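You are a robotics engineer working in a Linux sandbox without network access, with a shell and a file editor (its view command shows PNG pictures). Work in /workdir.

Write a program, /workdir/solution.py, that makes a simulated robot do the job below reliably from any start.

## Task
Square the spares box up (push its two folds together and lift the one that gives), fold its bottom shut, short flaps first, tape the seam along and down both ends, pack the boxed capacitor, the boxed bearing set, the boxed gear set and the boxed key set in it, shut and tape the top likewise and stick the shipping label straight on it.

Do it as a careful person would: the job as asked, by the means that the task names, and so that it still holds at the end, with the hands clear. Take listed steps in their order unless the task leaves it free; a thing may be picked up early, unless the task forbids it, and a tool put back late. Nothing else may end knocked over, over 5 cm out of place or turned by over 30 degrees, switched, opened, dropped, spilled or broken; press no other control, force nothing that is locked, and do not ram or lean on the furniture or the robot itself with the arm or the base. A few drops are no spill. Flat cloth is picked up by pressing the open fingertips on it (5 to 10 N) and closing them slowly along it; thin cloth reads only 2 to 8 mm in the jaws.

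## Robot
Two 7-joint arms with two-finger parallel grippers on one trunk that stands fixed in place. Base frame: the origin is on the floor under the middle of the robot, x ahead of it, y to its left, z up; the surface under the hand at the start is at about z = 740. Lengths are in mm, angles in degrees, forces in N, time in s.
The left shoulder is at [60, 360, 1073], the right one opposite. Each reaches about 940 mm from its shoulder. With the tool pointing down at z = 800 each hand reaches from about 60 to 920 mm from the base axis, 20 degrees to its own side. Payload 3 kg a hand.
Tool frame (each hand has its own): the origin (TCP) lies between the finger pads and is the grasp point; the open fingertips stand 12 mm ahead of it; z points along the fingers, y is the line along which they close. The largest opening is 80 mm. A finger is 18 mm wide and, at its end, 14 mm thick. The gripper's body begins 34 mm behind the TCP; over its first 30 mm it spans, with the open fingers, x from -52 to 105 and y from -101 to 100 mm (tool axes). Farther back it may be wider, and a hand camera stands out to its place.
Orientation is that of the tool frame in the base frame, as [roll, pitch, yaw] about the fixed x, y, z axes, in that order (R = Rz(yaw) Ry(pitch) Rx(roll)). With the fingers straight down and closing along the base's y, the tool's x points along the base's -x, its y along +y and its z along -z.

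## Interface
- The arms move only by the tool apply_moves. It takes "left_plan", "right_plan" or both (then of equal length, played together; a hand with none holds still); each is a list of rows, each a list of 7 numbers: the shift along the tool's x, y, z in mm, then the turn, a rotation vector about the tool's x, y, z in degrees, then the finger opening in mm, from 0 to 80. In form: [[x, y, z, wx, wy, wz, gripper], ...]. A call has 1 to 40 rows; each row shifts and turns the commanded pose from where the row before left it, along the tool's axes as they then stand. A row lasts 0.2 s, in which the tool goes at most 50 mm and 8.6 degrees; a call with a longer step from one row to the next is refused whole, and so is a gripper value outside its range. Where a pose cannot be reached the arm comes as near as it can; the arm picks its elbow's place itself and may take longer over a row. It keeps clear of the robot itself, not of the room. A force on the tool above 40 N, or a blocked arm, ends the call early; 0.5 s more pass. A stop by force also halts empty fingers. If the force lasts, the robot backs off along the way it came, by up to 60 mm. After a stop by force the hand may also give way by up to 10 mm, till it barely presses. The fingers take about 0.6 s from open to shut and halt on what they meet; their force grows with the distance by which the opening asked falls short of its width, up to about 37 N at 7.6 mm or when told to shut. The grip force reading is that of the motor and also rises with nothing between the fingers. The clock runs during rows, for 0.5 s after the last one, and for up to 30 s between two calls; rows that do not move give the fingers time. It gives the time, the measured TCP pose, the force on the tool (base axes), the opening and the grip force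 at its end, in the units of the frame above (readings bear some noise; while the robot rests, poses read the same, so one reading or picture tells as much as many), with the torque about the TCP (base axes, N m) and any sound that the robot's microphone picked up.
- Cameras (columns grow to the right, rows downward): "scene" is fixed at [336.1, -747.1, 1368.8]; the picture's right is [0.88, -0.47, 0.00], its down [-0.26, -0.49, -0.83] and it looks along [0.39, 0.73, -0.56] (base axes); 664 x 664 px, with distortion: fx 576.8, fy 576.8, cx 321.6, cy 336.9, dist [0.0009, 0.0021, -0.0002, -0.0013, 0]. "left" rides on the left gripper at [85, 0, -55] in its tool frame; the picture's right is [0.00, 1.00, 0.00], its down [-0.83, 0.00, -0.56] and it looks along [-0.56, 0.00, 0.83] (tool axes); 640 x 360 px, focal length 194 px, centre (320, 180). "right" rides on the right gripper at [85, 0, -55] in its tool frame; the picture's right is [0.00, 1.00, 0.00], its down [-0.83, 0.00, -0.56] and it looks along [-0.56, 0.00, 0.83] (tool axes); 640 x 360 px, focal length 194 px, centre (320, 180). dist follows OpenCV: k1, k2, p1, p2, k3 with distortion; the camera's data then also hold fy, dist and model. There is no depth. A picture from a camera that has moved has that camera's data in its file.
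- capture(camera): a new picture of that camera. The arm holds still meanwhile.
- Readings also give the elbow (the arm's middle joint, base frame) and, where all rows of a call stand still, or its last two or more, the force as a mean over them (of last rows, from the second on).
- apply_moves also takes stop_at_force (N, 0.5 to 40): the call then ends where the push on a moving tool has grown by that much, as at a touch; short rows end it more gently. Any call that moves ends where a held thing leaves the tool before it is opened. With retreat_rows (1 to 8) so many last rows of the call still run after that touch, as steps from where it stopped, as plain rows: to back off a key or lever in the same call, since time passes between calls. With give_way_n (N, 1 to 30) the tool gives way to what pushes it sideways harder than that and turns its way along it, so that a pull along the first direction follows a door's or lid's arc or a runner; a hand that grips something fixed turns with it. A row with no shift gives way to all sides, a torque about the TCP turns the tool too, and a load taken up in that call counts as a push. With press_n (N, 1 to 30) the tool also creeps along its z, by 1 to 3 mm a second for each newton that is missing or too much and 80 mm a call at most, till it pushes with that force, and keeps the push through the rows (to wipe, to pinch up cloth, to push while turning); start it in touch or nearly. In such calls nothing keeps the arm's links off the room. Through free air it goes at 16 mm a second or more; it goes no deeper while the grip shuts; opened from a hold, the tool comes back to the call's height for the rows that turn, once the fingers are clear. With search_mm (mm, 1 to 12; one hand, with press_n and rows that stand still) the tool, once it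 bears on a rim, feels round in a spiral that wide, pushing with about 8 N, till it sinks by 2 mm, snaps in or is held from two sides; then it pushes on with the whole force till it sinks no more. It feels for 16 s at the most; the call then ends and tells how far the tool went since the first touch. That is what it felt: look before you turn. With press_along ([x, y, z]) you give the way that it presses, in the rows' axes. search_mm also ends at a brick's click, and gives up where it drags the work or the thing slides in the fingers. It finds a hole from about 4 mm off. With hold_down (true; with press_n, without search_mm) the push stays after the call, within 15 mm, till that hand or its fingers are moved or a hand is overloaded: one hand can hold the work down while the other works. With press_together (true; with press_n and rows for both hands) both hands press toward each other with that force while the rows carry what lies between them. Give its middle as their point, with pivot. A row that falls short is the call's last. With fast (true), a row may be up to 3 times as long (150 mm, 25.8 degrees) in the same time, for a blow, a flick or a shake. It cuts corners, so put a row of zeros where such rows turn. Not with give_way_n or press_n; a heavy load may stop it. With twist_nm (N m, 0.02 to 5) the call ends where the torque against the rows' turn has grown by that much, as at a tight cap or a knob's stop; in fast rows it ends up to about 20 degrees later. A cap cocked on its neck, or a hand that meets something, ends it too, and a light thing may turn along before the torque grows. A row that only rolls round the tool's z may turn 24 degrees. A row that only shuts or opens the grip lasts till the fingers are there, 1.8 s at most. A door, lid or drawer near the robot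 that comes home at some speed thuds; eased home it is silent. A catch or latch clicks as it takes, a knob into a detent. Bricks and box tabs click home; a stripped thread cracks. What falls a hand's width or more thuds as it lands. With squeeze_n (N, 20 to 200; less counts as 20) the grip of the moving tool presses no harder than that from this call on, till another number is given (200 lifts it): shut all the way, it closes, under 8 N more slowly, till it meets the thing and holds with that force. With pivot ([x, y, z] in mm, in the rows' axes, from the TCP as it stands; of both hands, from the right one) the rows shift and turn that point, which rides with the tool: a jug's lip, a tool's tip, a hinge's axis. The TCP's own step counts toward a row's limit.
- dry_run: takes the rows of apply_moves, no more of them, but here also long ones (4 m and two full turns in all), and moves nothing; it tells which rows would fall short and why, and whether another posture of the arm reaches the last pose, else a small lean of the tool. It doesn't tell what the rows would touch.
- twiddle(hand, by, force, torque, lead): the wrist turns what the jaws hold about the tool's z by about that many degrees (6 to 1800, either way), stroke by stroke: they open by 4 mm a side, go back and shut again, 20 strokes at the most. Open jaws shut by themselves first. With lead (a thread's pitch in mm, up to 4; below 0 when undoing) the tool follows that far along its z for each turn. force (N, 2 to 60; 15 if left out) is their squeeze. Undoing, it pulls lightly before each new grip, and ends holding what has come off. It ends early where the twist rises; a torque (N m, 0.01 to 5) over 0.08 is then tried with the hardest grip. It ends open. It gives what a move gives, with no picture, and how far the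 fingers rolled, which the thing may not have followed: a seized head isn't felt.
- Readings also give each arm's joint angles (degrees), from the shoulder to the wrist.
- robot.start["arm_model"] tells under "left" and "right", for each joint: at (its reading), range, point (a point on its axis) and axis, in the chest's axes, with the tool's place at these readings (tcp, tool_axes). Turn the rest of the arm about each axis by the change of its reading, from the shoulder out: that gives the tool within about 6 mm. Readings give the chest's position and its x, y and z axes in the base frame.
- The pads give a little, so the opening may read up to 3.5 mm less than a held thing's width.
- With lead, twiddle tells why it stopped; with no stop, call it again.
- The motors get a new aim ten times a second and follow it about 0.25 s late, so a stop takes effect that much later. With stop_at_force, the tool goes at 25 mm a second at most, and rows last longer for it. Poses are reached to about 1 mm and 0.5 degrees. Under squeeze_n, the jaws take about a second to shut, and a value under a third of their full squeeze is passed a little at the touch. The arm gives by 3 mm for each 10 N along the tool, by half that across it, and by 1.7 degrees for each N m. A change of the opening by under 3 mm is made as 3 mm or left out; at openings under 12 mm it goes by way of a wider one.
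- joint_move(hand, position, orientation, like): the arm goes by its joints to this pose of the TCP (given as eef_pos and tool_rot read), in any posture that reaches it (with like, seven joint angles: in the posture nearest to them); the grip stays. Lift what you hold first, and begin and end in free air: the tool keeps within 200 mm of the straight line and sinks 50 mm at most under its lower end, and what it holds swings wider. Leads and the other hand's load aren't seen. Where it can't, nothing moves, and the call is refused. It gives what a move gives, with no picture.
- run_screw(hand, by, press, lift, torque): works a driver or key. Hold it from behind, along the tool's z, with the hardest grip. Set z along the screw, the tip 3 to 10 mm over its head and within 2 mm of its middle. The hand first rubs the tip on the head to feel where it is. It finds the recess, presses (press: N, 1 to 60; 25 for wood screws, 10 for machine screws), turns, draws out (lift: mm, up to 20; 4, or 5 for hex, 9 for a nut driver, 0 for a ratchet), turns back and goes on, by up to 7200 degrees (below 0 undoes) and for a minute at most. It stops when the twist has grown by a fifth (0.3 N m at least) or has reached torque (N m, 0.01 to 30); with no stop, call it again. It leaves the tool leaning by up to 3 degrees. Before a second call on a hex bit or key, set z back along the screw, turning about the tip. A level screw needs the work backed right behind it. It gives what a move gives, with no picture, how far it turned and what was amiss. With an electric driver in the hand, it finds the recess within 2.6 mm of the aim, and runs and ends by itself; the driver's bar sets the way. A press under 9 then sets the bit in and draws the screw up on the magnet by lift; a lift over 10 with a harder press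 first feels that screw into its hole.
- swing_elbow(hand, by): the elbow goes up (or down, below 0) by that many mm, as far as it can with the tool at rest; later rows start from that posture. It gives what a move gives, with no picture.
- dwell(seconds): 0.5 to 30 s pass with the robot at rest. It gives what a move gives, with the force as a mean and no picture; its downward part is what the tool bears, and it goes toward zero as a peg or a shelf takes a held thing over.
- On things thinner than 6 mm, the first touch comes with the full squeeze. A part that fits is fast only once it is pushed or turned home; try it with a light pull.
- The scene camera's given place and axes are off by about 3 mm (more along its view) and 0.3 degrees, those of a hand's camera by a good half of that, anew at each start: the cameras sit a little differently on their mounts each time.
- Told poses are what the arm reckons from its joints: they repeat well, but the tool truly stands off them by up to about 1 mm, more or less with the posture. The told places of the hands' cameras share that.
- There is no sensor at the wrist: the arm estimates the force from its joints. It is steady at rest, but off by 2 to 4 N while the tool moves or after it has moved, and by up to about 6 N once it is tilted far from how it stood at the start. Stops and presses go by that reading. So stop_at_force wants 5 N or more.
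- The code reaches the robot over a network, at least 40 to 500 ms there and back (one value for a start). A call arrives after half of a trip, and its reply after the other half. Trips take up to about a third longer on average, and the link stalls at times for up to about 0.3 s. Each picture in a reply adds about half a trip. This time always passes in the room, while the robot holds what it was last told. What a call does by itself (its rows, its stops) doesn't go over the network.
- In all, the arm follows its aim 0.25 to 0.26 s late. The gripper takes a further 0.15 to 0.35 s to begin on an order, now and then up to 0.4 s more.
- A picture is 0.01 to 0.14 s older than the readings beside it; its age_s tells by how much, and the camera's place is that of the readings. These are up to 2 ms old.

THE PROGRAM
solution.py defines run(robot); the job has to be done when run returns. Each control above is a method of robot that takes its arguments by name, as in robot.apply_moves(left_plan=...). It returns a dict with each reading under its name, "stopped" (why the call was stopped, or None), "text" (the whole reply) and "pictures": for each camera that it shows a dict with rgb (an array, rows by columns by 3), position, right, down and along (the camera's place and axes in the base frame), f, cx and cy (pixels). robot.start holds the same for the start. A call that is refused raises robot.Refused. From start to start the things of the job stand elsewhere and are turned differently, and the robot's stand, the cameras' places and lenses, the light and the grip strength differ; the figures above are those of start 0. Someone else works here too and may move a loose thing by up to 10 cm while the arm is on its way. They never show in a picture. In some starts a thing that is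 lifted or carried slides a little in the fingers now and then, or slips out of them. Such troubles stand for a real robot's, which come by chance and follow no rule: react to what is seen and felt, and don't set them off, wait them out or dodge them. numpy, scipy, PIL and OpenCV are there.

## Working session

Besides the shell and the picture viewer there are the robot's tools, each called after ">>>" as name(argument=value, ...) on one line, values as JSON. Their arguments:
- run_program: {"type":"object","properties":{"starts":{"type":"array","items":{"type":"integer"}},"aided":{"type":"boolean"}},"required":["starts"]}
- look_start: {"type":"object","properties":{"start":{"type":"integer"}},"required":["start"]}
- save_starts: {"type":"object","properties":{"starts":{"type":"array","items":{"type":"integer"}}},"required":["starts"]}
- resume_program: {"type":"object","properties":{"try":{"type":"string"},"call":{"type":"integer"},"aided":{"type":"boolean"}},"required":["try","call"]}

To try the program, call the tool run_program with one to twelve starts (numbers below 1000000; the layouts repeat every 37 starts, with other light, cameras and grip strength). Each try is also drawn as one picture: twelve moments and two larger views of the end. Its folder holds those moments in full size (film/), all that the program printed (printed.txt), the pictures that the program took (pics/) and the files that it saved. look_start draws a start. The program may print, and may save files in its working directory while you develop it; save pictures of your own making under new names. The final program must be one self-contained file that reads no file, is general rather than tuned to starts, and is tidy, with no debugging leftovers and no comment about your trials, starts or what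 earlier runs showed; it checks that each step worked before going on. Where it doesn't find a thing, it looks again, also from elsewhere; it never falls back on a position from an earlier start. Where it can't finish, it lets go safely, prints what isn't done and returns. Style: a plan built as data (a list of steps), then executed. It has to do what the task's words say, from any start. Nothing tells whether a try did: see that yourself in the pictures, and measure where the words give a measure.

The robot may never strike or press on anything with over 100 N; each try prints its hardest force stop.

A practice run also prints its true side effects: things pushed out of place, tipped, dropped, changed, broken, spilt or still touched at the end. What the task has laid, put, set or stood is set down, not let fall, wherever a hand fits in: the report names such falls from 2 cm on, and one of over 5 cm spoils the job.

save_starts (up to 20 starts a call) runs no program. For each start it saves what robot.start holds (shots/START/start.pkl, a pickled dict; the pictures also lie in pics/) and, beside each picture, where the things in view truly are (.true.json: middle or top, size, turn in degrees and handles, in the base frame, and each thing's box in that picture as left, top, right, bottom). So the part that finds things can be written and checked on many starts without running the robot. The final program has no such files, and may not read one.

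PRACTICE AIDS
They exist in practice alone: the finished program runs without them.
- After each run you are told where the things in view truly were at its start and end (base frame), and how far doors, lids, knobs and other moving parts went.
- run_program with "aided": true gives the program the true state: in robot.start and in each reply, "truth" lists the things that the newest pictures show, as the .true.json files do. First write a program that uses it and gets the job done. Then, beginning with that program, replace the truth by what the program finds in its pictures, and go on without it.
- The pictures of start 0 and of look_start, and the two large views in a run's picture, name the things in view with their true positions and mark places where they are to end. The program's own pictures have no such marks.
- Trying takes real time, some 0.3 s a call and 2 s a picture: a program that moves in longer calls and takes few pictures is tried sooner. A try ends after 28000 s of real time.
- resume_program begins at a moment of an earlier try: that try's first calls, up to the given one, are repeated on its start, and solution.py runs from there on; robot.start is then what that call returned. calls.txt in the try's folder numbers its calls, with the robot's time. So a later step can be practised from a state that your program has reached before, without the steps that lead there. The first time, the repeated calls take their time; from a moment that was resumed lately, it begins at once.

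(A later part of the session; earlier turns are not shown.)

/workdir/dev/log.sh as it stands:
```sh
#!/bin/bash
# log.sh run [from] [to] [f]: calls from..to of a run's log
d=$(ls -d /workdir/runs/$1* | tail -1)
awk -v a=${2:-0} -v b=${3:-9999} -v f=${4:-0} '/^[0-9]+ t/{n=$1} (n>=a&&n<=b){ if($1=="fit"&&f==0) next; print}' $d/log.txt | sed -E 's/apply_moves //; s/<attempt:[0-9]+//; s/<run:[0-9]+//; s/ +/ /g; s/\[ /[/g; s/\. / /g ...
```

```bash
cd /workdir && cat src/60_box.py src/70_flaps.py
```

```text
# ---------------------------------------------------------------------------- squaring the box up

def drag_flat_box(arms, box, goal):
    """Press the flat box with both hands, slide it to a place and turn it there."""
    line = Frame(box.x, box.y, -90 - (goal.yaw - box.yaw) / 2)
    there = Frame(goal.x, goal.y, line.yaw)

    def press(frame, hand, height):
        return tips_at(frame.at(-SIDE[hand] * 105, 0, height), -Z, -SIDE[hand] * frame.u, 40)

    arms.travel_both(lambda hand: press(line, hand, 90))
    arms.both(lambda hand: [press(line, hand, 20)], step=25)
    arms.both(lambda hand: [press(line, hand, 6)], step=4, rest=1)
    path = [there.moved(by=angle) for angle in steps(0, goal.yaw - box.yaw, 6)]
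    arms.both(lambda hand: [press(frame, hand, 6) for frame in path], step=14)
    arms.both(lambda hand: [press(path[-1], hand, 30)], step=15)


def place_flat_box(bench):
    """Bring the flat box to lie across the table, bottom flaps toward the robot, with room at its folds."""
    for _ in range(7):
        box = bench.see_flat_box().facing(-90, 360)
        yaw = box.yaw + np.clip(-90 - box.yaw, -80, 80)
        goal = bench.roomiest((410, 255), steps(box.yaw, yaw, 10), max(bench.edge + 140, 560))
        if abs(box.yaw + 90) < 6 and box.distance(goal) < 22:
            return
        drag_flat_box(bench.arms, box, goal)
        bench.places[FLAT.name] = goal
    raise Trouble("the flat box does not follow the hands")


def fold_pushers(box, corner, roll, push):
    """Waypoints of two shut hands that hold the box by its outer folds at a corner angle.

    At roll 0 the box rests on its short wall, at 1 the folds are level, at 2 it rests on its long wall.
    """
    long, short = 2 * HALF_LONG, 2 * HALF_WIDE
    level = np.degrees(np.arctan2(long * sin(corner), short + long * cos(corner)))
    tilt = np.interp(roll, [0, 1, 2], [0, level, corner])
    foot = box.at(HALF_LONG - HALF_WIDE, 0, CARD + 1 + 2 * min(roll, 2 - roll))
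    folds = {"left": foot + long * (Z * sin(corner - tilt) - box.u * cos(corner - tilt)),
             "right": foot + short * (Z * sin(tilt) + box.u * cos(tilt))}
    inward = unit(folds["right"] - folds["left"]) * (push - 1.4 * CARD * min(1.41, 1 / cos(corner / 2)) * sin(corner / 2))
    leans = {"left": np.clip((corner - 60) * 0.5, 0, 36), "right": np.clip((corner - 90) * 0.3, 0, 10)}
    waypoints = {}
    for hand in HANDS:
        outward = -SIDE[hand] * box.u
        camera, _, fingers = tool(leaning(outward, leans[hand]), outward).T
        waypoints[hand] = tips_at(folds[hand] + SIDE[hand] * inward + 3 * fingers + 9 * camera, fingers, camera, 0)
    return waypoints


def open_box(bench):
    """Push the folds together, lift the one that gives and bend the creases past square."""
    arms = bench.arms
    place_flat_box(bench)
    box = bench.box

    def follow(states, **options):
        arms.both(lambda hand: [fold_pushers(box, *state)[hand] for state in states], **options)

    apart = fold_pushers(box, 0, 0, -11)
    arms.travel_both(lambda hand: shifted(apart[hand], 90 * Z, 0))
    arms.both(lambda hand: [shifted(apart[hand], 18 * Z)], step=25)
    if arms.both(lambda hand: [apart[hand]], step=4, stop_at_force=12):
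        raise Trouble("a hand met something beside the flat box")
    follow([(0, 0, 7)], step=3, rest=2)
    follow([(corner, 0, 8) for corner in range(2, 17, 2)], step=6, rest=2)
    follow([(corner, ramp(corner, 16, 46), 8 - 5 * ramp(corner, 16, 50)) for corner in range(18, 131, 4)], step=12)
    arms.wait(6)
    follow([(corner, 2 - ramp(corner, 40, 90), 3) for corner in range(126, 39, -4)], step=15)
    arms.both(lambda hand: [shifted(arms.aim[hand], -SIDE[hand] * 40 * box.u)], step=10)
    bench.box = box.moved(-25)


def is_open(bench):
    bench.stance, bench.form = LYING, Form()
    return bench.see_box(corner=(30, 55)).corner > 30


def pinch(box, hand, mid, opening=None, lift=0.0, corner=90.0, along=85.0, lean=0.0, spread=0.0):
    """The waypoint at which a hand holds a long flap of the standing box near its upper corner."""
    side, slant = SIDE[hand], HALF_WIDE + CARD / 2
    hinge = box.at(side * (slant * cos(corner) - along), side * slant * sin(corner), mid + LONG_HINGE)
    bend = turn(box.u, -side * spread)
    axes = bend @ tool(leaning(-side * box.u, lean), -side * box.u)
    return hinge + bend @ Z * (FLAP - 6 + lift), axes, opening


def check_pinch(arms, hands):
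    for hand in hands:
        if not 1.2 < arms.width(hand) < 6:
            raise Trouble(f"the {hand} hand does not hold its flap")


def stand_box(bench):
    """Take the lying box by its upper long flap and stand it on its top flaps."""
    arms, box, corner = bench.arms, bench.box, bench.form.corner
    goal, lying, standing = bench.spot(-90), LYING.mid(bench.form), BOTTOM_UP.mid(bench.form)

    def hold(share, lift=0.0, opening=None):
        frame = box.toward(goal, share)
        position, axes, _ = pinch(frame, "left", 0, lift=lift, corner=corner, along=92)
        tip = turn(frame.u, 90 * (1 - share))
        height = np.interp(share, [0, 0.2, 0.8, 1], [lying, 165, 165, standing + 8])
        return frame.at(up=height) + tip @ (position - frame.at()), turn(frame.u, -14 * (1 - share)) @ tip @ axes, opening

    arms.travel({"left": shifted(hold(0, 45), 70 * Z, 45), "right": (PARK["right"], tool(-Z, -Y), 80)})
    arms.go("left", hold(0, 45), step=25)
    if arms.go("left", hold(0), step=5, stop_at_force=10):
        raise Trouble("the hand met the flap instead of taking it")
    arms.grip(["left"], 0)
    check_pinch(arms, ["left"])
    arms.go("left", *[hold(share) for share in steps(0.1, 1, 0.1)], step=20, spin=5, rest=2)
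    check_pinch(arms, ["left"])
    arms.go("left", shifted(hold(1), -8 * Z), step=3, rest=1)
    arms.grip(["left"], 40)
    bench.box = goal


def is_standing(bench):
    bench.stance, bench.form = BOTTOM_UP, Form()
    return bench.see_box(corner=(55, 75)).corner > 40


def take_flaps(bench, **stance):
    """Pinch both long flaps of the standing box."""
    arms, spread = bench.arms, {"left": -bench.form.left, "right": -bench.form.right}

    def hold(hand, opening=None, lift=0.0):
        return pinch(bench.box, hand, bench.mid, opening, lift, bench.form.corner, spread=max(0, spread[hand]), **stance)

    arms.travel_both(lambda hand: hold(hand, 50, 45))
    if arms.both(lambda hand: [hold(hand)], step=5, stop_at_force=10):
        raise Trouble("a hand met a flap instead of taking it")
    arms.grip(HANDS, 0)
    check_pinch(arms, HANDS)


def release_flaps(arms):
    arms.grip(HANDS, 44)
    arms.both(lambda hand: [shifted(arms.aim[hand], -45 * arms.aim[hand][1][:, 2])], step=25)


def square_box(bench):
    """Bend the standing box past square by its long flaps, so that it stays square."""
    arms, stance = bench.arms, {"along": 92, "lean": 15}
    start, goal, corner = bench.box, bench.spot(-90), bench.form.corner
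    farthest = 132 if corner < 90 else 75

    def hold(box, corner, hand):
        return pinch(box, hand, bench.mid, corner=corner, **stance)

    take_flaps(bench, **stance)
    arms.both(lambda hand: [hold(start.toward(goal, share), corner + (farthest - corner) * share, hand)
                            for share in steps(0, 1, 0.08)], step=10, rest=10)
    arms.both(lambda hand: [hold(goal, angle, hand) for angle in steps(farthest, 90, 6)], step=10, rest=2)
    release_flaps(arms)
    bench.box = goal


def is_square(bench):
    return abs(bench.see_box(corner=(70, 90)).corner - 90) < 3


def slide_box(bench, goal):
    """Take the standing box by its long flaps, set these upright and slide the box to a place."""
    arms = bench.arms
    bench.box = start = bench.box.facing(-45)
    take_flaps(bench)
    arms.both(lambda hand: [pinch(start, hand, bench.mid, corner=bench.form.corner)], step=7, spin=5)
    arms.both(lambda hand: [pinch(start.toward(goal, share), hand, bench.mid) for share in steps(0, 1, 0.06)],
              step=15, rest=1)
    bench.box = goal
    return goal


def turn_box(bench, yaw):
    slide_box(bench, bench.spot(yaw))
    release_flaps(bench.arms)


def is_turned(bench, yaw):
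    bench.see_box(right=(0, -20), left=(0, -20))
    return abs(wrap(bench.box.yaw - yaw, 180)) < 8 and bench.box.distance(bench.spot(yaw)) < 25


def turn_over(bench):
    """Clamp the box between both hands, by its long walls, and roll it end over end."""
    arms, box = bench.arms, bench.box.facing(0)
    grip_height, height = 97.0, bench.mid + LID + 1

    def clamp(hand, angle, gap, lift):
        inward, camera, lean = -SIDE[hand] * box.v, turn(box.v, angle) @ -Z, 11 * cos(angle)
        up = (HALF_LONG + CARD) * sin(angle) + max(grip_height * cos(angle), (grip_height - height) * cos(angle))
        tips = box.at(up=up + lift) - inward * (HALF_WIDE + CARD + 7 * abs(sin(lean)) + gap)
        return tips_at(tips, inward * cos(lean) + camera * sin(lean), camera, 80)

    arms.travel_both(lambda hand: clamp(hand, 0, 45, 120))
    if arms.both(lambda hand: [clamp(hand, 0, 20, 30), clamp(hand, 0, 10, 0)], step=25):
        raise Trouble("a hand met something beside the box")
    arms.both(lambda hand: [clamp(hand, 0, -4, 0)], step=4, rest=2)
    arms.both(lambda hand: [clamp(hand, angle, -4, 12) for angle in range(0, 181, 6)], step=15)
    arms.both(lambda hand: [clamp(hand, 180, -4, -2)], step=3, rest=2)
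    arms.both(lambda hand: [clamp(hand, 180, 20, 0), clamp(hand, 180, 60, 200)], step=25)


def is_upright(bench):
    bench.stance, bench.form = UPRIGHT, Form()
    bench.see_box()
    return True


# ---------------------------------------------------------------------------- folding and taping

def arc(start, end, radius, clearance):
    """Places (inward, up) from a hinge for a fingertip that folds its flap through some angles."""
    return [(radius * sin(angle) - clearance * cos(angle), radius * cos(angle) + clearance * sin(angle))
            for angle in steps(start, end, 10)]


def fold_short_flaps(bench):
    """Fold both short flaps at once, well past level, so that they spring back less."""
    arms, box = bench.arms, bench.box.facing(-90)

    def tip(hand, inward, up):
        outward = -SIDE[hand] * box.u
        point = box.at(up=bench.mid + SHORT_HINGE + up) + outward * (HALF_LONG - inward)
        return tips_at(point, leaning(outward, 48), -box.v, 0)

    arms.travel_both(lambda hand: tip(hand, -60, 110))
    arms.both(lambda hand: [tip(hand, -36, 45)], step=25)
    arms.both(lambda hand: [tip(hand, *place) for place in arc(-15, 116, 42, 10)], step=10, rest=2)
    arms.wait(15)
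    arms.both(lambda hand: [tip(hand, 20, 40), tip(hand, -10, 110)], step=25)


def are_short_flaps_in(bench):
    return bench.see_box(short=(0, 65)).short > 22


def long_flap_tip(bench, hand, inward, up, lean=55, opening=50):
    """The waypoint of a hand at a place (inward, up) from the hinge of the long flap on its side."""
    outward = SIDE[hand] * bench.box.v
    point = bench.box.at(up=bench.mid + LONG_HINGE + up) + outward * (HALF_WIDE - inward)
    return tips_at(point, leaning(outward, lean), outward, opening)


def fold_right_flap(bench):
    """Hold both short flaps down with the open left hand and fold the first long flap over them."""
    arms, left, right = bench.arms, *(partial(long_flap_tip, bench, hand) for hand in HANDS)
    arms.travel({"left": left(27, 110, 0, 80), "right": right(-70, 130)})
    arms.move({"left": [left(27, 40, 0, 80)], "right": [right(-50, 58)]}, step=25)
    arms.go("left", left(27, -10, 0, 80), step=8)
    arms.go("left", left(27, -27, 0, 80), step=4)
    arms.go("right", *[right(*place) for place in arc(-25, 85, 58, 9)], step=6, rest=2)
    arms.go("left", left(27, 110, 0, 80), step=25)
    arms.go("right", right(10, 50), right(-30, 130), step=25)


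def is_right_flap_in(bench):
    return bench.see_box(short=(85,), right=(5, 45)).right > 30


def fold_left_flap(bench):
    """Hold the box by pressing the first long flap shut, and fold the second one."""
    arms, left, right = bench.arms, *(partial(long_flap_tip, bench, hand) for hand in HANDS)
    arms.travel({"left": left(-70, 130), "right": right(35, 110, 0)})
    arms.move({"left": [left(-50, 58)], "right": [right(35, 45, 0)]}, step=25)
    arms.go("right", right(35, 12, 0), step=8)
    arms.go("right", right(35, -3, 0), step=3, rest=2)
    arms.go("left", *[left(*place) for place in arc(-25, 85, 58, 9)], left(50, 8), step=6, rest=10)
    arms.move({"left": [left(10, 50), left(-30, 130)], "right": [right(20, 60, 0), right(-30, 130, 0)]}, step=25)


def is_left_flap_in(bench):
    return bench.see_box(short=(85,), right=(50,), left=(5, 50)).left > 30


def gun_grip(gun, lift=0.0, opening=None):
    return gun.at(*GUN_GRIP, GUN_GRIP_HEIGHT + lift), tool(-Z, -gun.u), opening


def take_gun(bench):
    gun = bench.see(GUN, "right", lambda gun: shifted(gun_grip(gun, 130), 25 * gun.u, 80))
    bench.gun_home = bench.gun_home or gun
    bench.arms.go("right", gun_grip(gun, 55, 56), step=25)
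    bench.take("right", GUN.name, gun_grip(gun), Load(GUN_HANDLE_WIDTH, gun_grip(bench.gun_home)), 200)
    bench.arms.go("right", gun_grip(gun, 150), step=15)


def put_gun_back(bench):
    bench.put_back("right")
    bench.places[GUN.name], bench.gun_home = bench.gun_home, None


def return_gun(bench):
    """Fetch the tape gun if it has slipped from the hand on its way."""
    if bench.gun_home:
        take_gun(bench)
        put_gun_back(bench)


def is_gun_back(bench):
    return bench.gun_home is None


class Strip:
    """One strip of tape: up the far end, along the seam and down the near end of the box.

    The right hand leads the gun's roller a little into the card, and the arm's give makes the pressure.
    The left hand holds the long flaps shut.
    """

    END, TOP = HALF_LONG + CARD + ROLLER, LONG_HINGE + CARD + ROLLER
    STEEP, SHALLOW = 100, 36
    LEVER = np.array([GUN_GRIP[0] - GUN_ROLLER[0], GUN_ROLLER[1] - GUN_GRIP[1], 0.0])

    def __init__(self, bench):
        self.arms, self.box, self.mid = bench.arms, bench.box.facing(0), bench.mid
        self.aside = self.box.at(60, -300, CLEAR), tool(self.box.v, -self.box.u), None
        self.lead = np.zeros(3)
        self.unloaded = None

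    def roller(self, along, up, pitch):
        axes = tool(self.box.v, Z * sin(pitch) - self.box.u * cos(pitch))
        return self.box.at(along, 0, self.mid + up) + self.lead - axes @ self.LEVER, axes, None

    def roll(self, *places, **options):
        self.arms.go("right", *[self.roller(*place) for place in places], **options)

    def hover(self, *places):
        """Move free of the card, and note what the arm feels there."""
        self.roll(*places, step=6, rest=2)
        self.unloaded = self.arms.force("right")

    def lay(self, places, normal, push, give):
        """Roll through places, leading the roller so deep that it pushes with a force (give is in mm per N)."""
        felt = 0.0
        for place in places:
            for _ in range(2 if felt > push / 2 else 7):
                self.roll(place, step=6, rest=3)
                felt = (self.arms.force("right") - self.unloaded) @ normal
                self.lead -= normal * np.clip((push - felt) * give, -4, 4)
                if felt > 0.78 * push:
                    break
            if felt < 1.5 or abs(self.lead @ normal) > 28:
                raise Trouble("the roller does not bear on the box")

    def astride(self, up, across=0.0):
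        return tips_at(self.box.at(-60, across, self.mid + LID + up), leaning(-self.box.u, 10), -self.box.u, 60)

    def beside(self, up, along=20.0, across=57.0):
        return tips_at(self.box.at(along, across, self.mid + LID + up), leaning(self.box.v, 33), self.box.v, 70)

    def shut_flaps(self):
        self.arms.travel({"left": self.astride(110)})
        self.arms.go("left", self.astride(14), step=15)
        self.arms.go("left", self.astride(-3), step=3)

    def far_end(self):
        self.arms.go("right", self.aside, self.roller(165, 130, self.STEEP), self.roller(148, 25, self.STEEP), spin=6, step=30)
        self.hover((self.END + 10, 9, self.STEEP))
        self.lay([(self.END, up, self.STEEP) for up in steps(9, 46, 13)], self.box.u, 5.3, 1.0)
        self.hover((self.END + 4, 56, self.STEEP), (self.END + 4, self.TOP + 7, self.STEEP),
                   (HALF_LONG + 3, self.TOP + 7, self.STEEP))

    def seam(self):
        def places(*alongs):
            return [(along, self.TOP, np.interp(along, [-95, 60], [self.SHALLOW, self.STEEP])) for along in alongs]

        self.lay(places(HALF_LONG + 3, 90, 65), Z, 8, 0.35)
        self.arms.go("left", self.astride(30), self.astride(40, 120), self.beside(40, 0, 100), self.beside(15), step=25)
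        self.arms.go("left", self.beside(-3), step=4, rest=2)
        self.lead = Z * self.lead[2]
        self.lay(places(*steps(45, -106, 20)), Z, 7, 0.4)

    def near_end(self):
        self.roll((-106, self.TOP + 8, self.SHALLOW), (-self.END - 12, self.TOP + 8, self.SHALLOW), step=6)
        self.lead += 4 * Z
        self.hover((-self.END - 12, 45, self.SHALLOW))
        self.lay([(-self.END, up, self.SHALLOW) for up in steps(45, 13, 12)], -self.box.u, 5.3, 1.0)

    def cut(self):
        """Draw the gun away and tip it, so that the tape parts on its blade."""
        self.roll((-self.END - 20, 13, self.SHALLOW), step=5)
        self.lead *= 0
        self.roll((-150, 25, 45), (-155, 70, 48), step=20)

    def withdraw(self):
        arms = self.arms
        position, axes, _ = arms.aim["right"]
        low = self.mid + 140 - self.box.local(position + axes @ self.LEVER)[2]
        arms.go("right", shifted(arms.aim["right"], max(0, low) * Z), step=25)
        arms.go("left", shifted(arms.aim["left"], 45 * Z), self.beside(120, 0, 200), step=30)
        arms.go("right", self.aside, spin=6, step=35)


def tape_seam(bench):
    strip = Strip(bench)
    take_gun(bench)
    try:
        for stage in (strip.shut_flaps, strip.far_end, strip.seam, strip.near_end, strip.cut):
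            stage()
    finally:
        strip.withdraw()
    put_gun_back(bench)


def is_taped(bench):
    """Tape shows on both sides of the seam, all along it and well down both ends."""
    arms, lid = bench.arms, bench.mid + LID
    bench.see_box(short=(90,), right=(55, 90), left=(55, 90))
    box = bench.box.facing(0)
    arms.travel_both(lambda hand: (box.at(-SIDE[hand] * 150, SIDE[hand] * 15, lid + 115), tool(-Z, -SIDE[hand] * box.u), 80))
    for hand in HANDS:
        view, end = arms.look(hand), -SIDE[hand] * (HALF_LONG + CARD)
        line = [(along, lid) for along in steps(0, 0.95 * end, 10)] + [(end, lid - down) for down in steps(10, 40, 5)]
        warmth = view.read(view.warmth, box.place([
            [(along, across, up) for across in (-10, 10, -48, 48)] for along, up in line]))
        if not np.nanmin(warmth[:, :2].mean(axis=1)) > np.nanmedian(warmth[:, 2:]) + 0.22:
            return False
    return True
```

```bash
cd /workdir && cat src/30_vision.py src/80_pack.py src/85_label.py; cat dev/build.sh; ls dev; cat dev/harness.py 2>/dev/null
```

```text
# ---------------------------------------------------------------------------- seeing

def chroma(rgb):
    rgb = rgb + 4.0
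    return np.log(rgb[..., [0, 2]] / rgb[..., 1:2])


def hand_grey(picture):
    """Colour cast of a hand camera, read off the hand's body at the picture's lower edge."""
    return chroma(np.median(picture["rgb"][350:358, 200:440].reshape(-1, 3), axis=0))


class View:
    """A hand camera's picture, as maps that tell how much each pixel looks like something."""

    def __init__(self, picture, grey, opening):
        self.eye = np.array(picture["position"], float)
        self.axes = np.array([picture[key] for key in ("right", "down", "along")], float)
        self.focal, self.centre = picture["f"], np.array([picture["cx"], picture["cy"]], float)
        rgb = cv2.GaussianBlur(picture["rgb"].astype(np.float32), (0, 0), 0.6)
        self.chroma = (chroma(rgb) - grey).astype(np.float32)
        self.warmth = self.chroma[..., 0] - self.chroma[..., 1]
        self.light = np.log(rgb.mean(axis=2) + 4.0)
        rows, columns = np.indices(self.light.shape)
        off = np.abs(columns - self.centre[0]) - 0.95 * opening
        self.hidden = (rows > 340) | ((rows > 228) & (off > -10) & (off < 45 + (rows - 228)))
        self.hidden[[0, -1]] = self.hidden[:, [0, -1]] = True

    def pixels(self, points):
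        local = (points - self.eye) @ self.axes.T
        return self.centre + self.focal * local[..., :2] / np.maximum(local[..., 2:], 1.0)

    def points(self, pixels, height):
        """Where the rays through some pixels meet the level plane at a height above the table."""
        rays = (pixels - self.centre) / self.focal @ self.axes[:2] + self.axes[2]
        return self.eye + rays * (TABLE + height - self.eye[2]) / np.minimum(rays[..., 2:], -1e-3)

    def read(self, image, points):
        """Values of a map at a table of points; NaN where they are out of sight."""
        where = self.pixels(points).astype(np.float32)
        image = np.where(self.hidden, np.nan, image).astype(np.float32)
        return cv2.remap(image, where, None, cv2.INTER_LINEAR, borderValue=np.nan)

    def like(self, colours, others):
        near, far = (np.min([np.linalg.norm(self.chroma - COLOUR[name], axis=2) for name in names], axis=0)
                     for names in (colours, others))
        return ramp(far / (near + far + 1e-6), 0.25, 0.75)

    def only(self, colour):
        return self.like([colour], [name for name in COLOUR if name != colour])

    def card(self):
        return ramp(self.warmth, 0.06, 0.36) - ramp(self.warmth, 0.75, 1.0)

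    def red(self):
        return self.like(["red"], ["table", "card", "tape", "orange"])

    def tinted(self, colour):
        """The hue of a boxed part, even where it is pale, with the white print on it filled in."""
        hue = unit(np.array(COLOUR[colour]))

        def strength(chroma):
            return chroma @ hue - 1.5 * np.abs(chroma @ (hue[1], -hue[0]))

        plain = max(strength(np.array(COLOUR[name])) for name in ("grey", "table", "card", "slate"))
        coloured = ramp(strength(self.chroma) - plain, 0.1, 0.3)
        return cv2.morphologyEx(coloured.astype(np.float32), cv2.MORPH_CLOSE, np.ones((7, 7)))

    def label(self):
        bright = ramp(self.light - cv2.dilate(self.light, np.ones((25, 25))), -0.9, -0.4)
        return smoothed(self.like(["grey"], ["table", "card", "slate"]) * bright)

    def carton(self, colour):
        """A boxed part of a colour, with the white labels that it bears."""
        others = [name for name in COLOUR if name not in ("grey", "slate", "tape", colour)]
        return smoothed(np.maximum(self.like(["grey", colour], others), self.tinted(colour)))


def smoothed(image):
    """A map without its narrow gaps and its thin lines."""
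    image = cv2.morphologyEx(image.astype(np.float32), cv2.MORPH_CLOSE, np.ones((3, 3)))
    return cv2.morphologyEx(image, cv2.MORPH_OPEN, np.ones((3, 3)))


def edge_points(shape, spacing):
    """Points along all edges of a shape, and the directions of these edges."""
    starts = np.vstack(shape)
    edges = np.vstack([np.roll(polygon, 1, axis=0) for polygon in shape]) - starts
    counts = np.ceil(np.linalg.norm(edges, axis=1) / spacing).astype(int)
    shares = np.concatenate([(np.arange(count) + 0.5) / count for count in counts])
    starts, edges = np.repeat(starts, counts, axis=0), np.repeat(edges, counts, axis=0)
    return starts + edges * shares[:, None], edges


def outline(view, shape, frame, spacing):
    """Which edge points of a shape a view sees on its outline, and the way inward from them."""
    cover = np.zeros(view.light.shape, np.uint8)
    for polygon in shape:
        corners = view.pixels(frame.place(polygon)).clip(-2e3, 2e3)
        cv2.fillConvexPoly(cover, np.round(corners * 16).astype(np.int32), 1, shift=4)
    points, edges = edge_points(shape, spacing)
    rays = points - frame.local(view.eye)
    normals = unit(np.cross(edges, rays) + 1e-9)
    probe = normals * 2.0 * np.linalg.norm(rays, axis=1, keepdims=True) / view.focal
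    ahead, behind = view.read(cover, frame.place([points + probe, points - probe]))
    keep = np.abs(ahead - behind) > 0.6
    return keep, normals[keep] * np.sign(ahead - behind)[keep, None]


def contrast(view, image, pairs, poses):
    """For each pose (x, y, yaw), the summed fall of a map from inner to outer points."""
    sums = []
    for chunk in np.array_split(poses, len(poses) // 4000 + 1):
        x, y, c, s = chunk[:, :1], chunk[:, 1:2], cos(chunk[:, 2:]), sin(chunk[:, 2:])
        inner, outer = (view.read(image, np.stack(np.broadcast_arrays(
            x + c * a - s * b, y + s * a + c * b, TABLE + z), axis=-1)) for a, b, z in pairs.transpose(0, 2, 1))
        sums.append(np.nansum(np.clip(inner - outer, -1, 1), axis=1))
    return np.concatenate(sums)


def fit(evidence, shape, guess, reach=(20, 20), swing=10, coarse=6.0):
    """Find a shape by its outline, within reach of a guess and turned by swing at most.

    evidence is a list of (view, map). Returns the frame and the share of the outline that fits.
    """
    radius = max(np.hypot(*polygon[:, :2].T).max() for polygon in shape)
    pitch = coarse
    while True:
        angle = np.degrees(pitch / radius)
        ranges = [np.arange(-(span // size), span // size + 1) * size
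                  for span, size in zip((*reach, swing), (pitch, pitch, angle))]
        poses = np.stack(np.meshgrid(*ranges), axis=-1).reshape(-1, 3) + (guess.x, guess.y, guess.yaw)
        total, count = np.zeros(len(poses)), 0
        for view, image in evidence:
            pixel = np.linalg.norm(guess.at() - view.eye) / view.focal
            spacing = radius / (6 if pitch == coarse else 16)
            keep, inward = outline(view, shape, guess, spacing)
            if keep.any():
                points, gap = edge_points(shape, spacing)[0][keep], inward * max(pitch, 2 * pixel)
                total += contrast(view, image, np.stack([points + gap, points - gap]), poses)
                count += keep.sum()
        if count < 8:
            return guess, 0.0
        guess, quality = Frame(*poses[total.argmax()]), total.max() / count
        if pitch < 2.5:
            return guess, quality
        reach, swing, pitch = (1.6 * pitch, 1.6 * pitch), 1.6 * angle, pitch / 2


def edge_distance(image):
    """For each pixel of a map, how many pixels it lies inside (or, below zero, outside) its patches."""
    mask = (cv2.resize(image, None, fx=2, fy=2) > 0.5).astype(np.uint8)
    inside, outside = (cv2.distanceTransform(part, cv2.DIST_L2, 5) for part in (mask, 1 - mask))
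    return cv2.resize(inside - outside - (mask - 0.5), None, fx=0.5, fy=0.5, interpolation=cv2.INTER_AREA) / 2


def refine(evidence, shape_of, frame, angles=(), spacing=9.0):
    """Settle a frame, and the angles that its shape depends on, on the edges in some maps.

    Returns both, and the share of the outline that then lies on an edge.
    """
    fields = [(view, edge_distance(image)) for view, image in evidence]
    first = values = np.array([*astuple(frame), *angles])

    def misses(values):
        points = Frame(*values[:3]).place(edge_points(shape_of(*values[3:]), spacing)[0])
        return np.concatenate([map_coordinates(field, view.pixels(points[keep]).T[::-1], order=1, mode="nearest")
                               for (view, field), keep in zip(fields, keeps)] + [(values - first) / 25])

    for _ in range(2):
        keeps = [outline(view, shape_of(*values[3:]), Frame(*values[:3]), spacing)[0] for view, _ in fields]
        values = least_squares(misses, values, loss="cauchy", f_scale=1.5, max_nfev=15, bounds=(first - 45, first + 45),
                               diff_step=0.1 / np.maximum(np.abs(values), 1e-3)).x
    return Frame(*values[:3]), values[3:], np.mean(np.exp(-(misses(values) / 2.5) ** 2))


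def match(evidence, stance, form, guess, reach, swing, coarse):
    """Place, form and quality of the opened box, starting from a guess of both."""
    frame, _ = fit(evidence, stance.shape(form), guess, (reach, reach), swing, coarse)
    frame, angles, quality = refine(evidence, lambda *angles: stance.shape(Form(*angles)), frame, astuple(form))
    return frame, Form(*angles), quality


def table_edge(view):
    """x of the table's front edge."""
    xs, ys = np.arange(250.0, 650.0, 2.0), view.eye[1] + np.arange(-300.0, 300.0, 10.0)
    grid = np.stack(np.broadcast_arrays(xs[:, None], ys, TABLE), axis=-1)
    seen = np.nan_to_num(view.read(view.only("table"), grid)).mean(axis=1)
    return xs[np.argmax(seen > 0.5 * seen.max())]


def slot_side(views, frame):
    """Above zero if the slots between the upper flaps of the flat box lie toward -u."""
    across = np.r_[-118:-60:4, 62:120:4]
    depth = np.zeros(2)
    for view in views:
        for i, side in enumerate((-1, 1)):
            grid = np.array([[frame.at(side * along, b, 9) for b in across] for along in range(23, 48)])
            light = view.read(view.light, grid)
            dips = np.median(light, axis=0) - light.min(axis=0)
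            depth[i] += np.nansum(dips)
    return depth[0] - depth[1]


def blobs(view, image, height, least):
    """Places and areas (mm²) of the patches of a map, largest first, at a height above the table."""
    mask = ((image > 0.6) & ~view.hidden).astype(np.uint8)
    _, _, stats, centres = cv2.connectedComponentsWithStats(mask)
    found = []
    for pixels, point in zip(stats[1:, cv2.CC_STAT_AREA], view.points(centres[1:], height)):
        area = pixels * ((point - view.eye) @ view.axes[2] / view.focal) ** 2
        if area > least and pixels > 8:
            found.append((area, point))
    return [point for _, point in sorted(found, key=lambda blob: -blob[0])]


# ---------------------------------------------------------------------------- packing

def open_wide(bench):
    """Slide the box near the parts and bend its long flaps outward, out of the hand's way."""
    arms = bench.arms
    goal = slide_box(bench, bench.packing_spot())
    for first, last, rest in ((0, 62, 12), (62, 38, 1)):
        arms.both(lambda hand: [pinch(goal, hand, bench.mid, spread=angle) for angle in steps(first, last, 5)],
                  step=7, rest=rest)
    release_flaps(arms)


def is_wide_open(bench):
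    form = bench.see_box(right=(-35, 0), left=(-35, 0))
    return max(form.right, form.left) < -27


def part_grip(bench, carton, place):
    """The waypoint that holds a carton by its upper edges near one end, leaning as far as the reach demands."""
    arms, (length, _, height) = bench.arms, carton.size
    inward = unit(np.r_[SHOULDER["left"], TABLE] - place.at())
    options = []
    for camera, lean in product((place.u, -place.u), (0, 7, 14, 21)):
        axes = turn(np.cross(Z, inward), lean) @ tool(leaning(-camera, 5), camera)
        grip = tips_at(place.at(up=carton.foot + height - 10) + camera * (length / 2 - 10), axes[:, 2], axes[:, 0])
        cramped = bench.box.holds(grip[0] + 105 * camera, 2 * HALF_LONG + 60, 2 * HALF_WIDE + 130)
        effort = arms.models["left"].posture(grip)[1] + lean / 3 + angle_between(arms.aim["left"][1], axes) / 30
        options.append((effort + 30 * cramped, grip))
    return min(options, key=lambda option: option[0])[1]


def take_part(bench, part):
    arms = bench.arms
    carton, place = bench.see_part(part, lambda carton, place: shifted(part_grip(bench, carton, place), 120 * Z, 80))
    grip, width = part_grip(bench, carton, place), carton.size[1]
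    arms.go("left", shifted(grip, 35 * Z, min(80, width + 24)), step=25)
    bench.take("left", part.name, grip, Load(width, grip), 20)
    arms.go("left", shifted(grip, 60 * Z), step=15)


def lower_part(bench, part):
    """Go down the middle of the box, tip the hand toward the part's quarter and set the part down there."""
    arms, box = bench.arms, bench.box.facing(PACKING_YAW)
    camera = -part.across * box.v

    def slot(up, tipped=0.0, across=8.0):
        axes = turn(box.v, -part.along * 14 * tipped) @ tool(leaning(-camera, 5), camera)
        return box.at(part.along * 17 * tipped, part.across * across, up), axes, None

    way_in = [slot(225), slot(120), slot(105, 0.5), slot(90, 1), slot(75, 1, 13)]
    arms.travel({"left": way_in[0]})
    if not bench.holds("left"):
        raise Trouble(f"the {part.name} has left the hand")
    if arms.go("left", *way_in[1:], step=5, spin=2, stop_at_force=9):
        raise Trouble("the hand met the box on its way in")
    arms.go("left", slot(62, 1, 16), slot(51, 1, 16), step=2, stop_at_force=5)
    bench.release("left", 9)
    arms.go("left", *way_in[:0:-1], step=6)
    arms.go("left", way_in[0], step=20)


def pack(bench, part):
    bench.arms.travel({"right": parked("right")})
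    take_part(bench, part)
    bench.watch_box("right")
    lower_part(bench, part)


def is_packed(bench, part):
    bench.see_box()
    return any(bench.box.holds(blob, 2 * HALF_LONG, 2 * HALF_WIDE + 20)
               for view in bench.views for blob in blobs(view, view.tinted(part.colour), 30, 100))


# ---------------------------------------------------------------------------- labelling

def label_grip(frame, along, across, up, pitch, opening=None):
    """The waypoint of the right hand, pointing along a frame and down, with its jaws one above the other."""
    return frame.at(along, across, up), tool(frame.u * cos(pitch) - Z * sin(pitch), frame.v), opening


def take_label(bench):
    """Pinch the end of the label that juts from the feeder, and peel it off upward."""
    arms = bench.arms
    arms.travel({"left": parked("left")})
    label = bench.see(FEEDER, "right", lambda label: label_grip(label, -90, 0, LABEL_HEIGHT + 130, 50, 80))

    def grip(back, up, opening=None):
        return label_grip(label, 9 - LABEL_LONG / 2 - back, 0, LABEL_HEIGHT + up, 34, opening)

    arms.go("right", grip(40, 130, 30), grip(28, 50), step=25)
    if arms.go("right", grip(26, 18), grip(0, 0), step=5, stop_at_force=8):
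        raise Trouble("the hand met something at the feeder")
    arms.go("right", grip(0, 0, 20), grip(0, 3, 14), grip(0, 8, 8), grip(0, 14, 0), grip(0, 17), step=3, rest=4)
    arms.go("right", grip(0, 70), step=5)
    arms.go("right", grip(30, 150), step=12)
    bench.loads["right"] = Load(1)


def is_label_taken(bench):
    view = bench.arms.look("right")
    _, quality = fit([(view, view.label())], LABEL, bench.places[FEEDER.name], (110, 110), 30, 8)
    return bench.holds("right") and quality < 0.7


def lay_label(bench):
    """Let the label's free end down on the lid, hold it there and draw the fingers off the other end."""
    arms, box, lid = bench.arms, bench.box.facing(0), bench.mid + LID + 2

    def right(along, up, pitch, opening=None):
        return label_grip(box, along, LABEL_ACROSS, lid + up, pitch, opening)

    def left(along, up, across=LABEL_ACROSS + 10):
        return tips_at(box.at(along, across, lid + up), leaning(unit(box.u + 3.3 * box.v), 31), box.v, 0)

    arms.travel({"left": left(45, 110, 110)})
    arms.go("right", raised(right(-7, 0, 42), lid + 150), right(-7, 105, 42), step=25)
    arms.go("right", right(-7, 88, 42), right(-9, 78, 42), right(-22, 65, 42), right(-32, 50, 45), right(-38, 35, 48), step=3)
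    arms.go("left", left(48, 60, 60), left(43, 20), step=20)
    arms.go("left", left(43, -5), step=3, rest=1)
    bench.release("right", 11)
    arms.go("right", right(-47, 42, 48), right(-64, 56, 48), step=2)
    arms.go("right", right(-110, 110, 48), step=15)
    arms.travel({"right": parked("right")})
    for along in (0, -43):
        arms.go("left", shifted(arms.aim["left"], 20 * Z), left(along, 15), step=15)
        arms.go("left", left(along, -5), step=4, rest=1)
    arms.go("left", shifted(arms.aim["left"], 40 * Z), step=10)


def stick_label(bench):
    if bench.holds("right"):
        bench.watch_box("left")
        lay_label(bench)


def is_labelled(bench):
    """The label lies wholly on the lid, and straight."""
    bench.see_box()
    box, shape = bench.box.facing(0), [rectangle(LABEL_LONG, LABEL_WIDE, bench.mid + LID)]
    evidence = [(view, view.label()) for view in bench.views]
    label, quality = fit(evidence, shape, box, (70, 70), 45)
    label = refine(evidence, lambda: shape, label)[0]
    return quality > 0.5 and abs(label.yaw - box.yaw) < 8 and box.holds(label.place(shape[0]), 232, 162)


#!/bin/bash
# build.sh final | build.sh dev [stop=99] [tries=3] [resume_run resume_step] [extra.py]
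cd /workdir; cat src/*.py > solution.py
if [ "$1" != final ]; then
  cat dev/harness.py >> solution.py
  R=None; [ -n "$4" ] && [ "$4" != - ] && R="('$4',$5)" && python3 -c "
import pickle,glob; d=glob.glob('/workdir/runs/$4_*')[0]; print('resume',d.split('/')[-1],'call',pickle.load(open(d+'/state_$5.pkl','rb'))['n'])"
  echo "DEV_STOP=${2:-99}; DEV_TRIES=${3:-3}; DEV_RESUME=$R" >> solution.py
  [ -n "$6" ] && cat $6 >> solution.py
fi
python3 -c "import ast;ast.parse(open('solution.py').read())"; python3 -m pyflakes solution.py 2>/dev/null | head
__pycache__
build.sh
data.py
ed.py
ends.py
geo.py
harness.py
kin.py
layout.py
layouts.pkl
lib.py
log.sh
show.py
tl.sh
vis.py
x.py


# ======== DEV HARNESS
import pickle as _pk, glob as _glob, sys as _sys, json as _json
np.set_printoptions(precision=1,suppress=True,linewidth=200)
_T={}
class _Proxy:
    def __init__(s,robot,n,start):
        s._r=robot; s.n=n; s.start=start; s.Refused=robot.Refused; s.t=0; s.log=open('log.txt','w'); s.raw=open('raw.pkl','wb')
    def __getattr__(s,name):
        f=getattr(s._r,name)
        def call(**kw):
            try: r=f(**kw)
            except s.Refused as e:
                s.log.write(f'REFUSED {name} {e}\n'); s.log.flush(); print('   refused',name,str(e)[:120]); raise
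            s.n+=1; s.t=r.get('time',s.t)
            if name=='capture' and s.t!=getattr(s,'__dict__').get('tt'): _T.clear(); s.tt=s.t
            for t in r.get('truth',[]): _T[t['name'].replace('spares box ','')]=t
            who=[]; fr=_sys._getframe(1)
            while fr and len(who)<4:
                if fr.f_code.co_name not in('move','go','both','<lambda>','<dictcomp>','<listcomp>'): who.append(f'{fr.f_code.co_name}:{fr.f_lineno}')
                fr=fr.f_back
            L=f"{s.n} t{s.t} {name} {'<'.join(who[:3])}"
            if name=='capture':
                L+=' '+kw['camera']
                if 'truth' in r: _pk.dump(dict(_T),open(f'truth_{s.n}.pkl','wb'))
            elif 'left_eef_pos' in r:
                L+=''.join(f" | {h[0]} {np.array(r[h+'_eef_pos'])} F{np.array(r[h+'_ft_force'])} w{r[h+'_width']}" for h in HANDS)
            if 'left_eef_pos' in r: _pk.dump((s.n,kw,{k:v for k,v in r.items() if k!='pictures'}),s.raw); s.raw.flush()
            ex=[l for l in r['text'].split('\n') if l and not l.startswith(('time','left_','right_','chest','left joints','right joints','hardest','stops so far'))] if name!='capture' else []
            if r.get('stopped'): L+=f" STOP {r['stopped']}"
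            s.log.write(L+''.join('\n      >> '+l[:300] for l in ex)+'\n'); s.log.flush()
            return r
        return call
def _truth(bench):
    t=_T.get('spares box')
    if not t or bench.box is None: return ''
    g=lambda n:round(_T.get(n,{}).get('now',-99)); a=t['yaw']; cor=_T.get('left wall',{}).get('now',90)
    c=Frame(*t['centre'][:2],a); s=-1 if bench.stance==UPRIGHT else 1
    c=c.moved(76.75*cos(cor),0 if bench.stance==LYING else s*76.75*sin(cor)); e='top' if bench.stance==UPRIGHT else 'bottom'
    return f"e{np.array([bench.box.x-c.x,bench.box.y-c.y,wrap(bench.box.yaw-a,180)])} {np.round(astuple(bench.form)).astype(int)}/{cor} {[g(f'{w} {e} flap') for w in('left','right','front','back')]}".replace('  ',' ').replace(', ',' ')
_fit,_refine=fit,refine
def fit(*a,**k):
    r=_fit(*a,**k); _ROBOT.log.write(f'      fit {np.array(astuple(r[0]))} q{r[1]:.2f}\n'); return r
def refine(*a,**k):
    r=_refine(*a,**k); _ROBOT.log.write(f'      fit refined {np.array(astuple(r[0]))} {r[1]} q{r[2]:.2f}\n'); return r
def run(robot):
    global _ROBOT
    first=0
    if DEV_RESUME:
        d=_glob.glob(f'/workdir/runs/{DEV_RESUME[0]}_*')[0]; st=_pk.load(open(f'{d}/state_{DEV_RESUME[1]}.pkl','rb')); first=DEV_RESUME[1]
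        _ROBOT=_Proxy(robot,st['n'],st['start']); bench=Bench(_ROBOT); bench.arms.aim=st['aim']; bench.arms.reply=st['reply']
        def back(v): return Load(*v[1:]) if isinstance(v,tuple) and v[:1]==('Load',) else globals()[v[0]](*v[1:]) if isinstance(v,tuple) and v[:1] in(('Frame',),('Form',),('Stance',)) else Frame(*v[1:]) if isinstance(v,tuple) and v[:1]==('F',) else {k:back(x) for k,x in v.items()} if isinstance(v,dict) else v
        bench.__dict__.update(back(st['bench']))
        if 'form' not in st['bench']: bench.stance,bench.form=BOTTOM_UP,Form(90,65)
    else:
        _ROBOT=_Proxy(robot,0,robot.start); bench=Bench(_ROBOT)
    def flat(v): return (type(v).__name__,*astuple(v)) if isinstance(v,(Frame,Form,Stance,Load)) else {k:flat(x) for k,x in v.items()} if isinstance(v,dict) else v
    def save(i): _pk.dump(dict(n=_ROBOT.n,start=dict(_ROBOT.start),aim=bench.arms.aim,reply=dict(bench.arms.reply),bench=flat({k:v for k,v in bench.__dict__.items() if k not in("arms","views")})),open(f'state_{i}.pkl','wb'))
    for i,step in enumerate(PLAN):
        if i<first: continue
        save(i)
        if i>=DEV_STOP: break
        _ROBOT.log.write(f'== {i} {step.name}\n'); n0=_ROBOT.n
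        ok=attempt(bench,replace(step,tries=min(step.tries,DEV_TRIES)))
        L=f'{i}@{n0} {step.name[:14]} t{_ROBOT.t:.0f} '+_truth(bench); open('steps.txt','a').write(L+'\n')
        if not ok: print('FAILED',L); return
    save(len(PLAN)); print('end',L)
```

```bash
cd /workdir && ls runs | tail -8; cat dev/tl.sh; cat runs/056_start4/printed.txt | head -30; dev/tl.sh 056_start4 128 162
```

```text
052_start5
053_start8
054_start8
055_start8
056_start15
056_start18
056_start31
056_start4
#!/bin/bash
# compact taping log: tl.sh run from to
/workdir/dev/log.sh $1 $2 $3 | sed -E 's/<tape_seam:[0-9]+//; s/roll:[0-9]+<//; s/:[0-9]+//g; s/\| l \[[^]]*\] (F\[[^]]*\]) w[0-9.]+/L\1/; s/ t[0-9.]+//' | cut -c1-130 | awk '/>>/{printf " %s",substr($0,1,60); next}{printf "\n%s",$0}'; echo
tape the bottom: the left and the right hand stopped (out of reach)
tape the bottom: the right hand stopped (stopped in row 37 (right hand): the held thing left the tool; the commanded pose is now the measured one)
put the tape gun back: not found: tape gun
put the tape gun back: not found: tape gun
put the tape gun back: not found: tape gun
FAILED 9@161 put the tape g t460 e[-1.8 1.  0.1] [92 88 75 81]/90.6 [90 90 90 90]

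128 withdraw<succeeds LF[-1.7 0.2 16.1] | r [303.3 -35.6 1160.9] F[-2.9 2.4 -6 ] w22.0  >> heard: snap
129 withdraw<succeeds LF[0.2 -0.7 -0.9] | r [304.2 -36.1 1161.3] F[-3 2.1 -4.2] w22.0
130 withdraw<succeeds LF[0 -1 -1.1] | r [614.8 -334.3 1058.8] F[-2.5 2.2 -6.5] w22.0
131 put_back<put_gun_back LF[0 -0.3 0 ] | r [626.3 -494.4 917.1] F[0.5 1.8 -3.5] w22.0
132 put_back<put_gun_back LF[0.1 -0.1 0 ] | r [625.2 -494.6 788.2] F[0.3 1.2 -2.8] w22.0
133 put_back<put_gun_back LF[0 -0.1 0 ] | r [624.6 -495.4 767.8] F[0.1 0.5 -1.9] w22.0 STOP stopped in row 9 (right hand): the for  >> stopped in row 9 (right hand): the force on the tool cha
134 grip<release<put_back LF[0 0 0.] | r [624.8 -495.5 767.9] F[-0.6 0.5 1 ] w52.1
135 put_back<put_gun_back LF[0.3 0.3 0.2] | r [625.5 -492.6 837.3] F[0 -0.4 -0.6] w52.1
136 travel<views_of<see_box LF[0.6 -0.8 1.8] | r [529.8 -157.7 1111.3] F[-0.5 0 1.8] w80.1
137 capture look<views_of<see_box left
138 capture look<views_of<see_box right
139 travel<travel_both<is_taped LF[1.5 -0.2 0.9] | r [657.4 -74.5 1071.4] F[0.7 -0.3 0.5] w80.1  >> left hand out of reach, approached as far as the arm can
140 joint_move swing<travel<see LF[2.4 0.1 0.3] | r [609.5 -563 1059.9] F[-0.2 0 1 ] w80.1
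141 travel<see<take_gun LF[2 -0.1 1.7] | r [650.2 -492.7 898.8] F[0.5 1.2 -0.5] w80.1
142 capture look<see<take_gun right
143 take_gun<succeeds LF[1.9 -0.4 1.3] | r [625 -496.7 822.5] F[-0.6 -0.3 0.5] w56.0
144 take<take_gun LF[2 -0.4 1.4] | r [625.3 -496.6 768 ] F[-0.4 0.1 0.2] w56.0
145 grip<take<take_gun LF[2.1 -0.5 1.4] | r [625 -496.6 767.9] F[0.2 0.4 0 ] w22.0
146 take_gun<succeeds LF[2.1 -0.8 1.3] | r [624.8 -496.6 917.4] F[0.7 -0.8 -4.3] w22.0
147 travel<shut_flaps LF[0.5 -0.8 1.7] | r [624.5 -496.8 917 ] F[1 -0.2 -3.3] w22.0
148 shut_flaps<succeeds LF[0.4 0 2 ] | r [624.5 -496.7 917 ] F[0.1 -0.2 -3.2] w22.0
149 shut_flaps<succeeds LF[-1.7 -0.4 13.8] | r [624.4 -496.7 917.1] F[0.1 -0.3 -3.2] w22.0
150 far_end<succeeds LF[-0.1 -0.4 2.4] | r [761.8 -32.7 1059.9] F[-4 1.3 -0.8] w0.0 STOP stopped in row 37 (right hand): the held   >> heard: thud  >> stopped in row 37 (right hand): the held thing left the 
151 withdraw<succeeds LF[0.6 -0.6 1.6] | r [762.3 -33 1175.5] F[-3.9 1.7 -2.2] w0.0
152 withdraw<succeeds LF[0 -0.1 -0.5] | r [762.2 -32.7 1175.6] F[-2.9 1.7 -1.6] w0.0
153 withdraw<succeeds LF[-0.3 -0.5 -0.3] | r [612.5 -333 1059.3] F[-2.3 3 -2.2] w0.0
154 grip<get_clear<succeeds LF[-0.3 -0.3 -0.4] | r [612.6 -332.8 1059.2] F[-2.1 2.7 -2.1] w66.1
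155 get_clear<succeeds<<genexpr> LF[0.6 -1.2 0.2] | r [612.7 -362.8 1059.3] F[-3.8 2.6 -1.1] w66.1
156 travel<views_of<see_box LF[1.4 0.2 1.4] | r [525.7 -157.3 1109.2] F[0.7 -1 -0.2] w80.1
157 capture look<views_of<see_box left
158 capture look<views_of<see_box right
159 travel<travel_both<is_taped LF[1 -0.1 1.8] | r [701.7 -48.8 1033.9] F[0.9 0.4 0.1] w80.1
160 capture look<is_taped<succeeds left
161 capture look<is_taped<succeeds right
== 9 put the tape gun back
162 rise<travel<see LF[0.8 0.1 2 ] | r [701.6 -48.6 1060 ] F[1.2 0.5 0.1] w80.1
```

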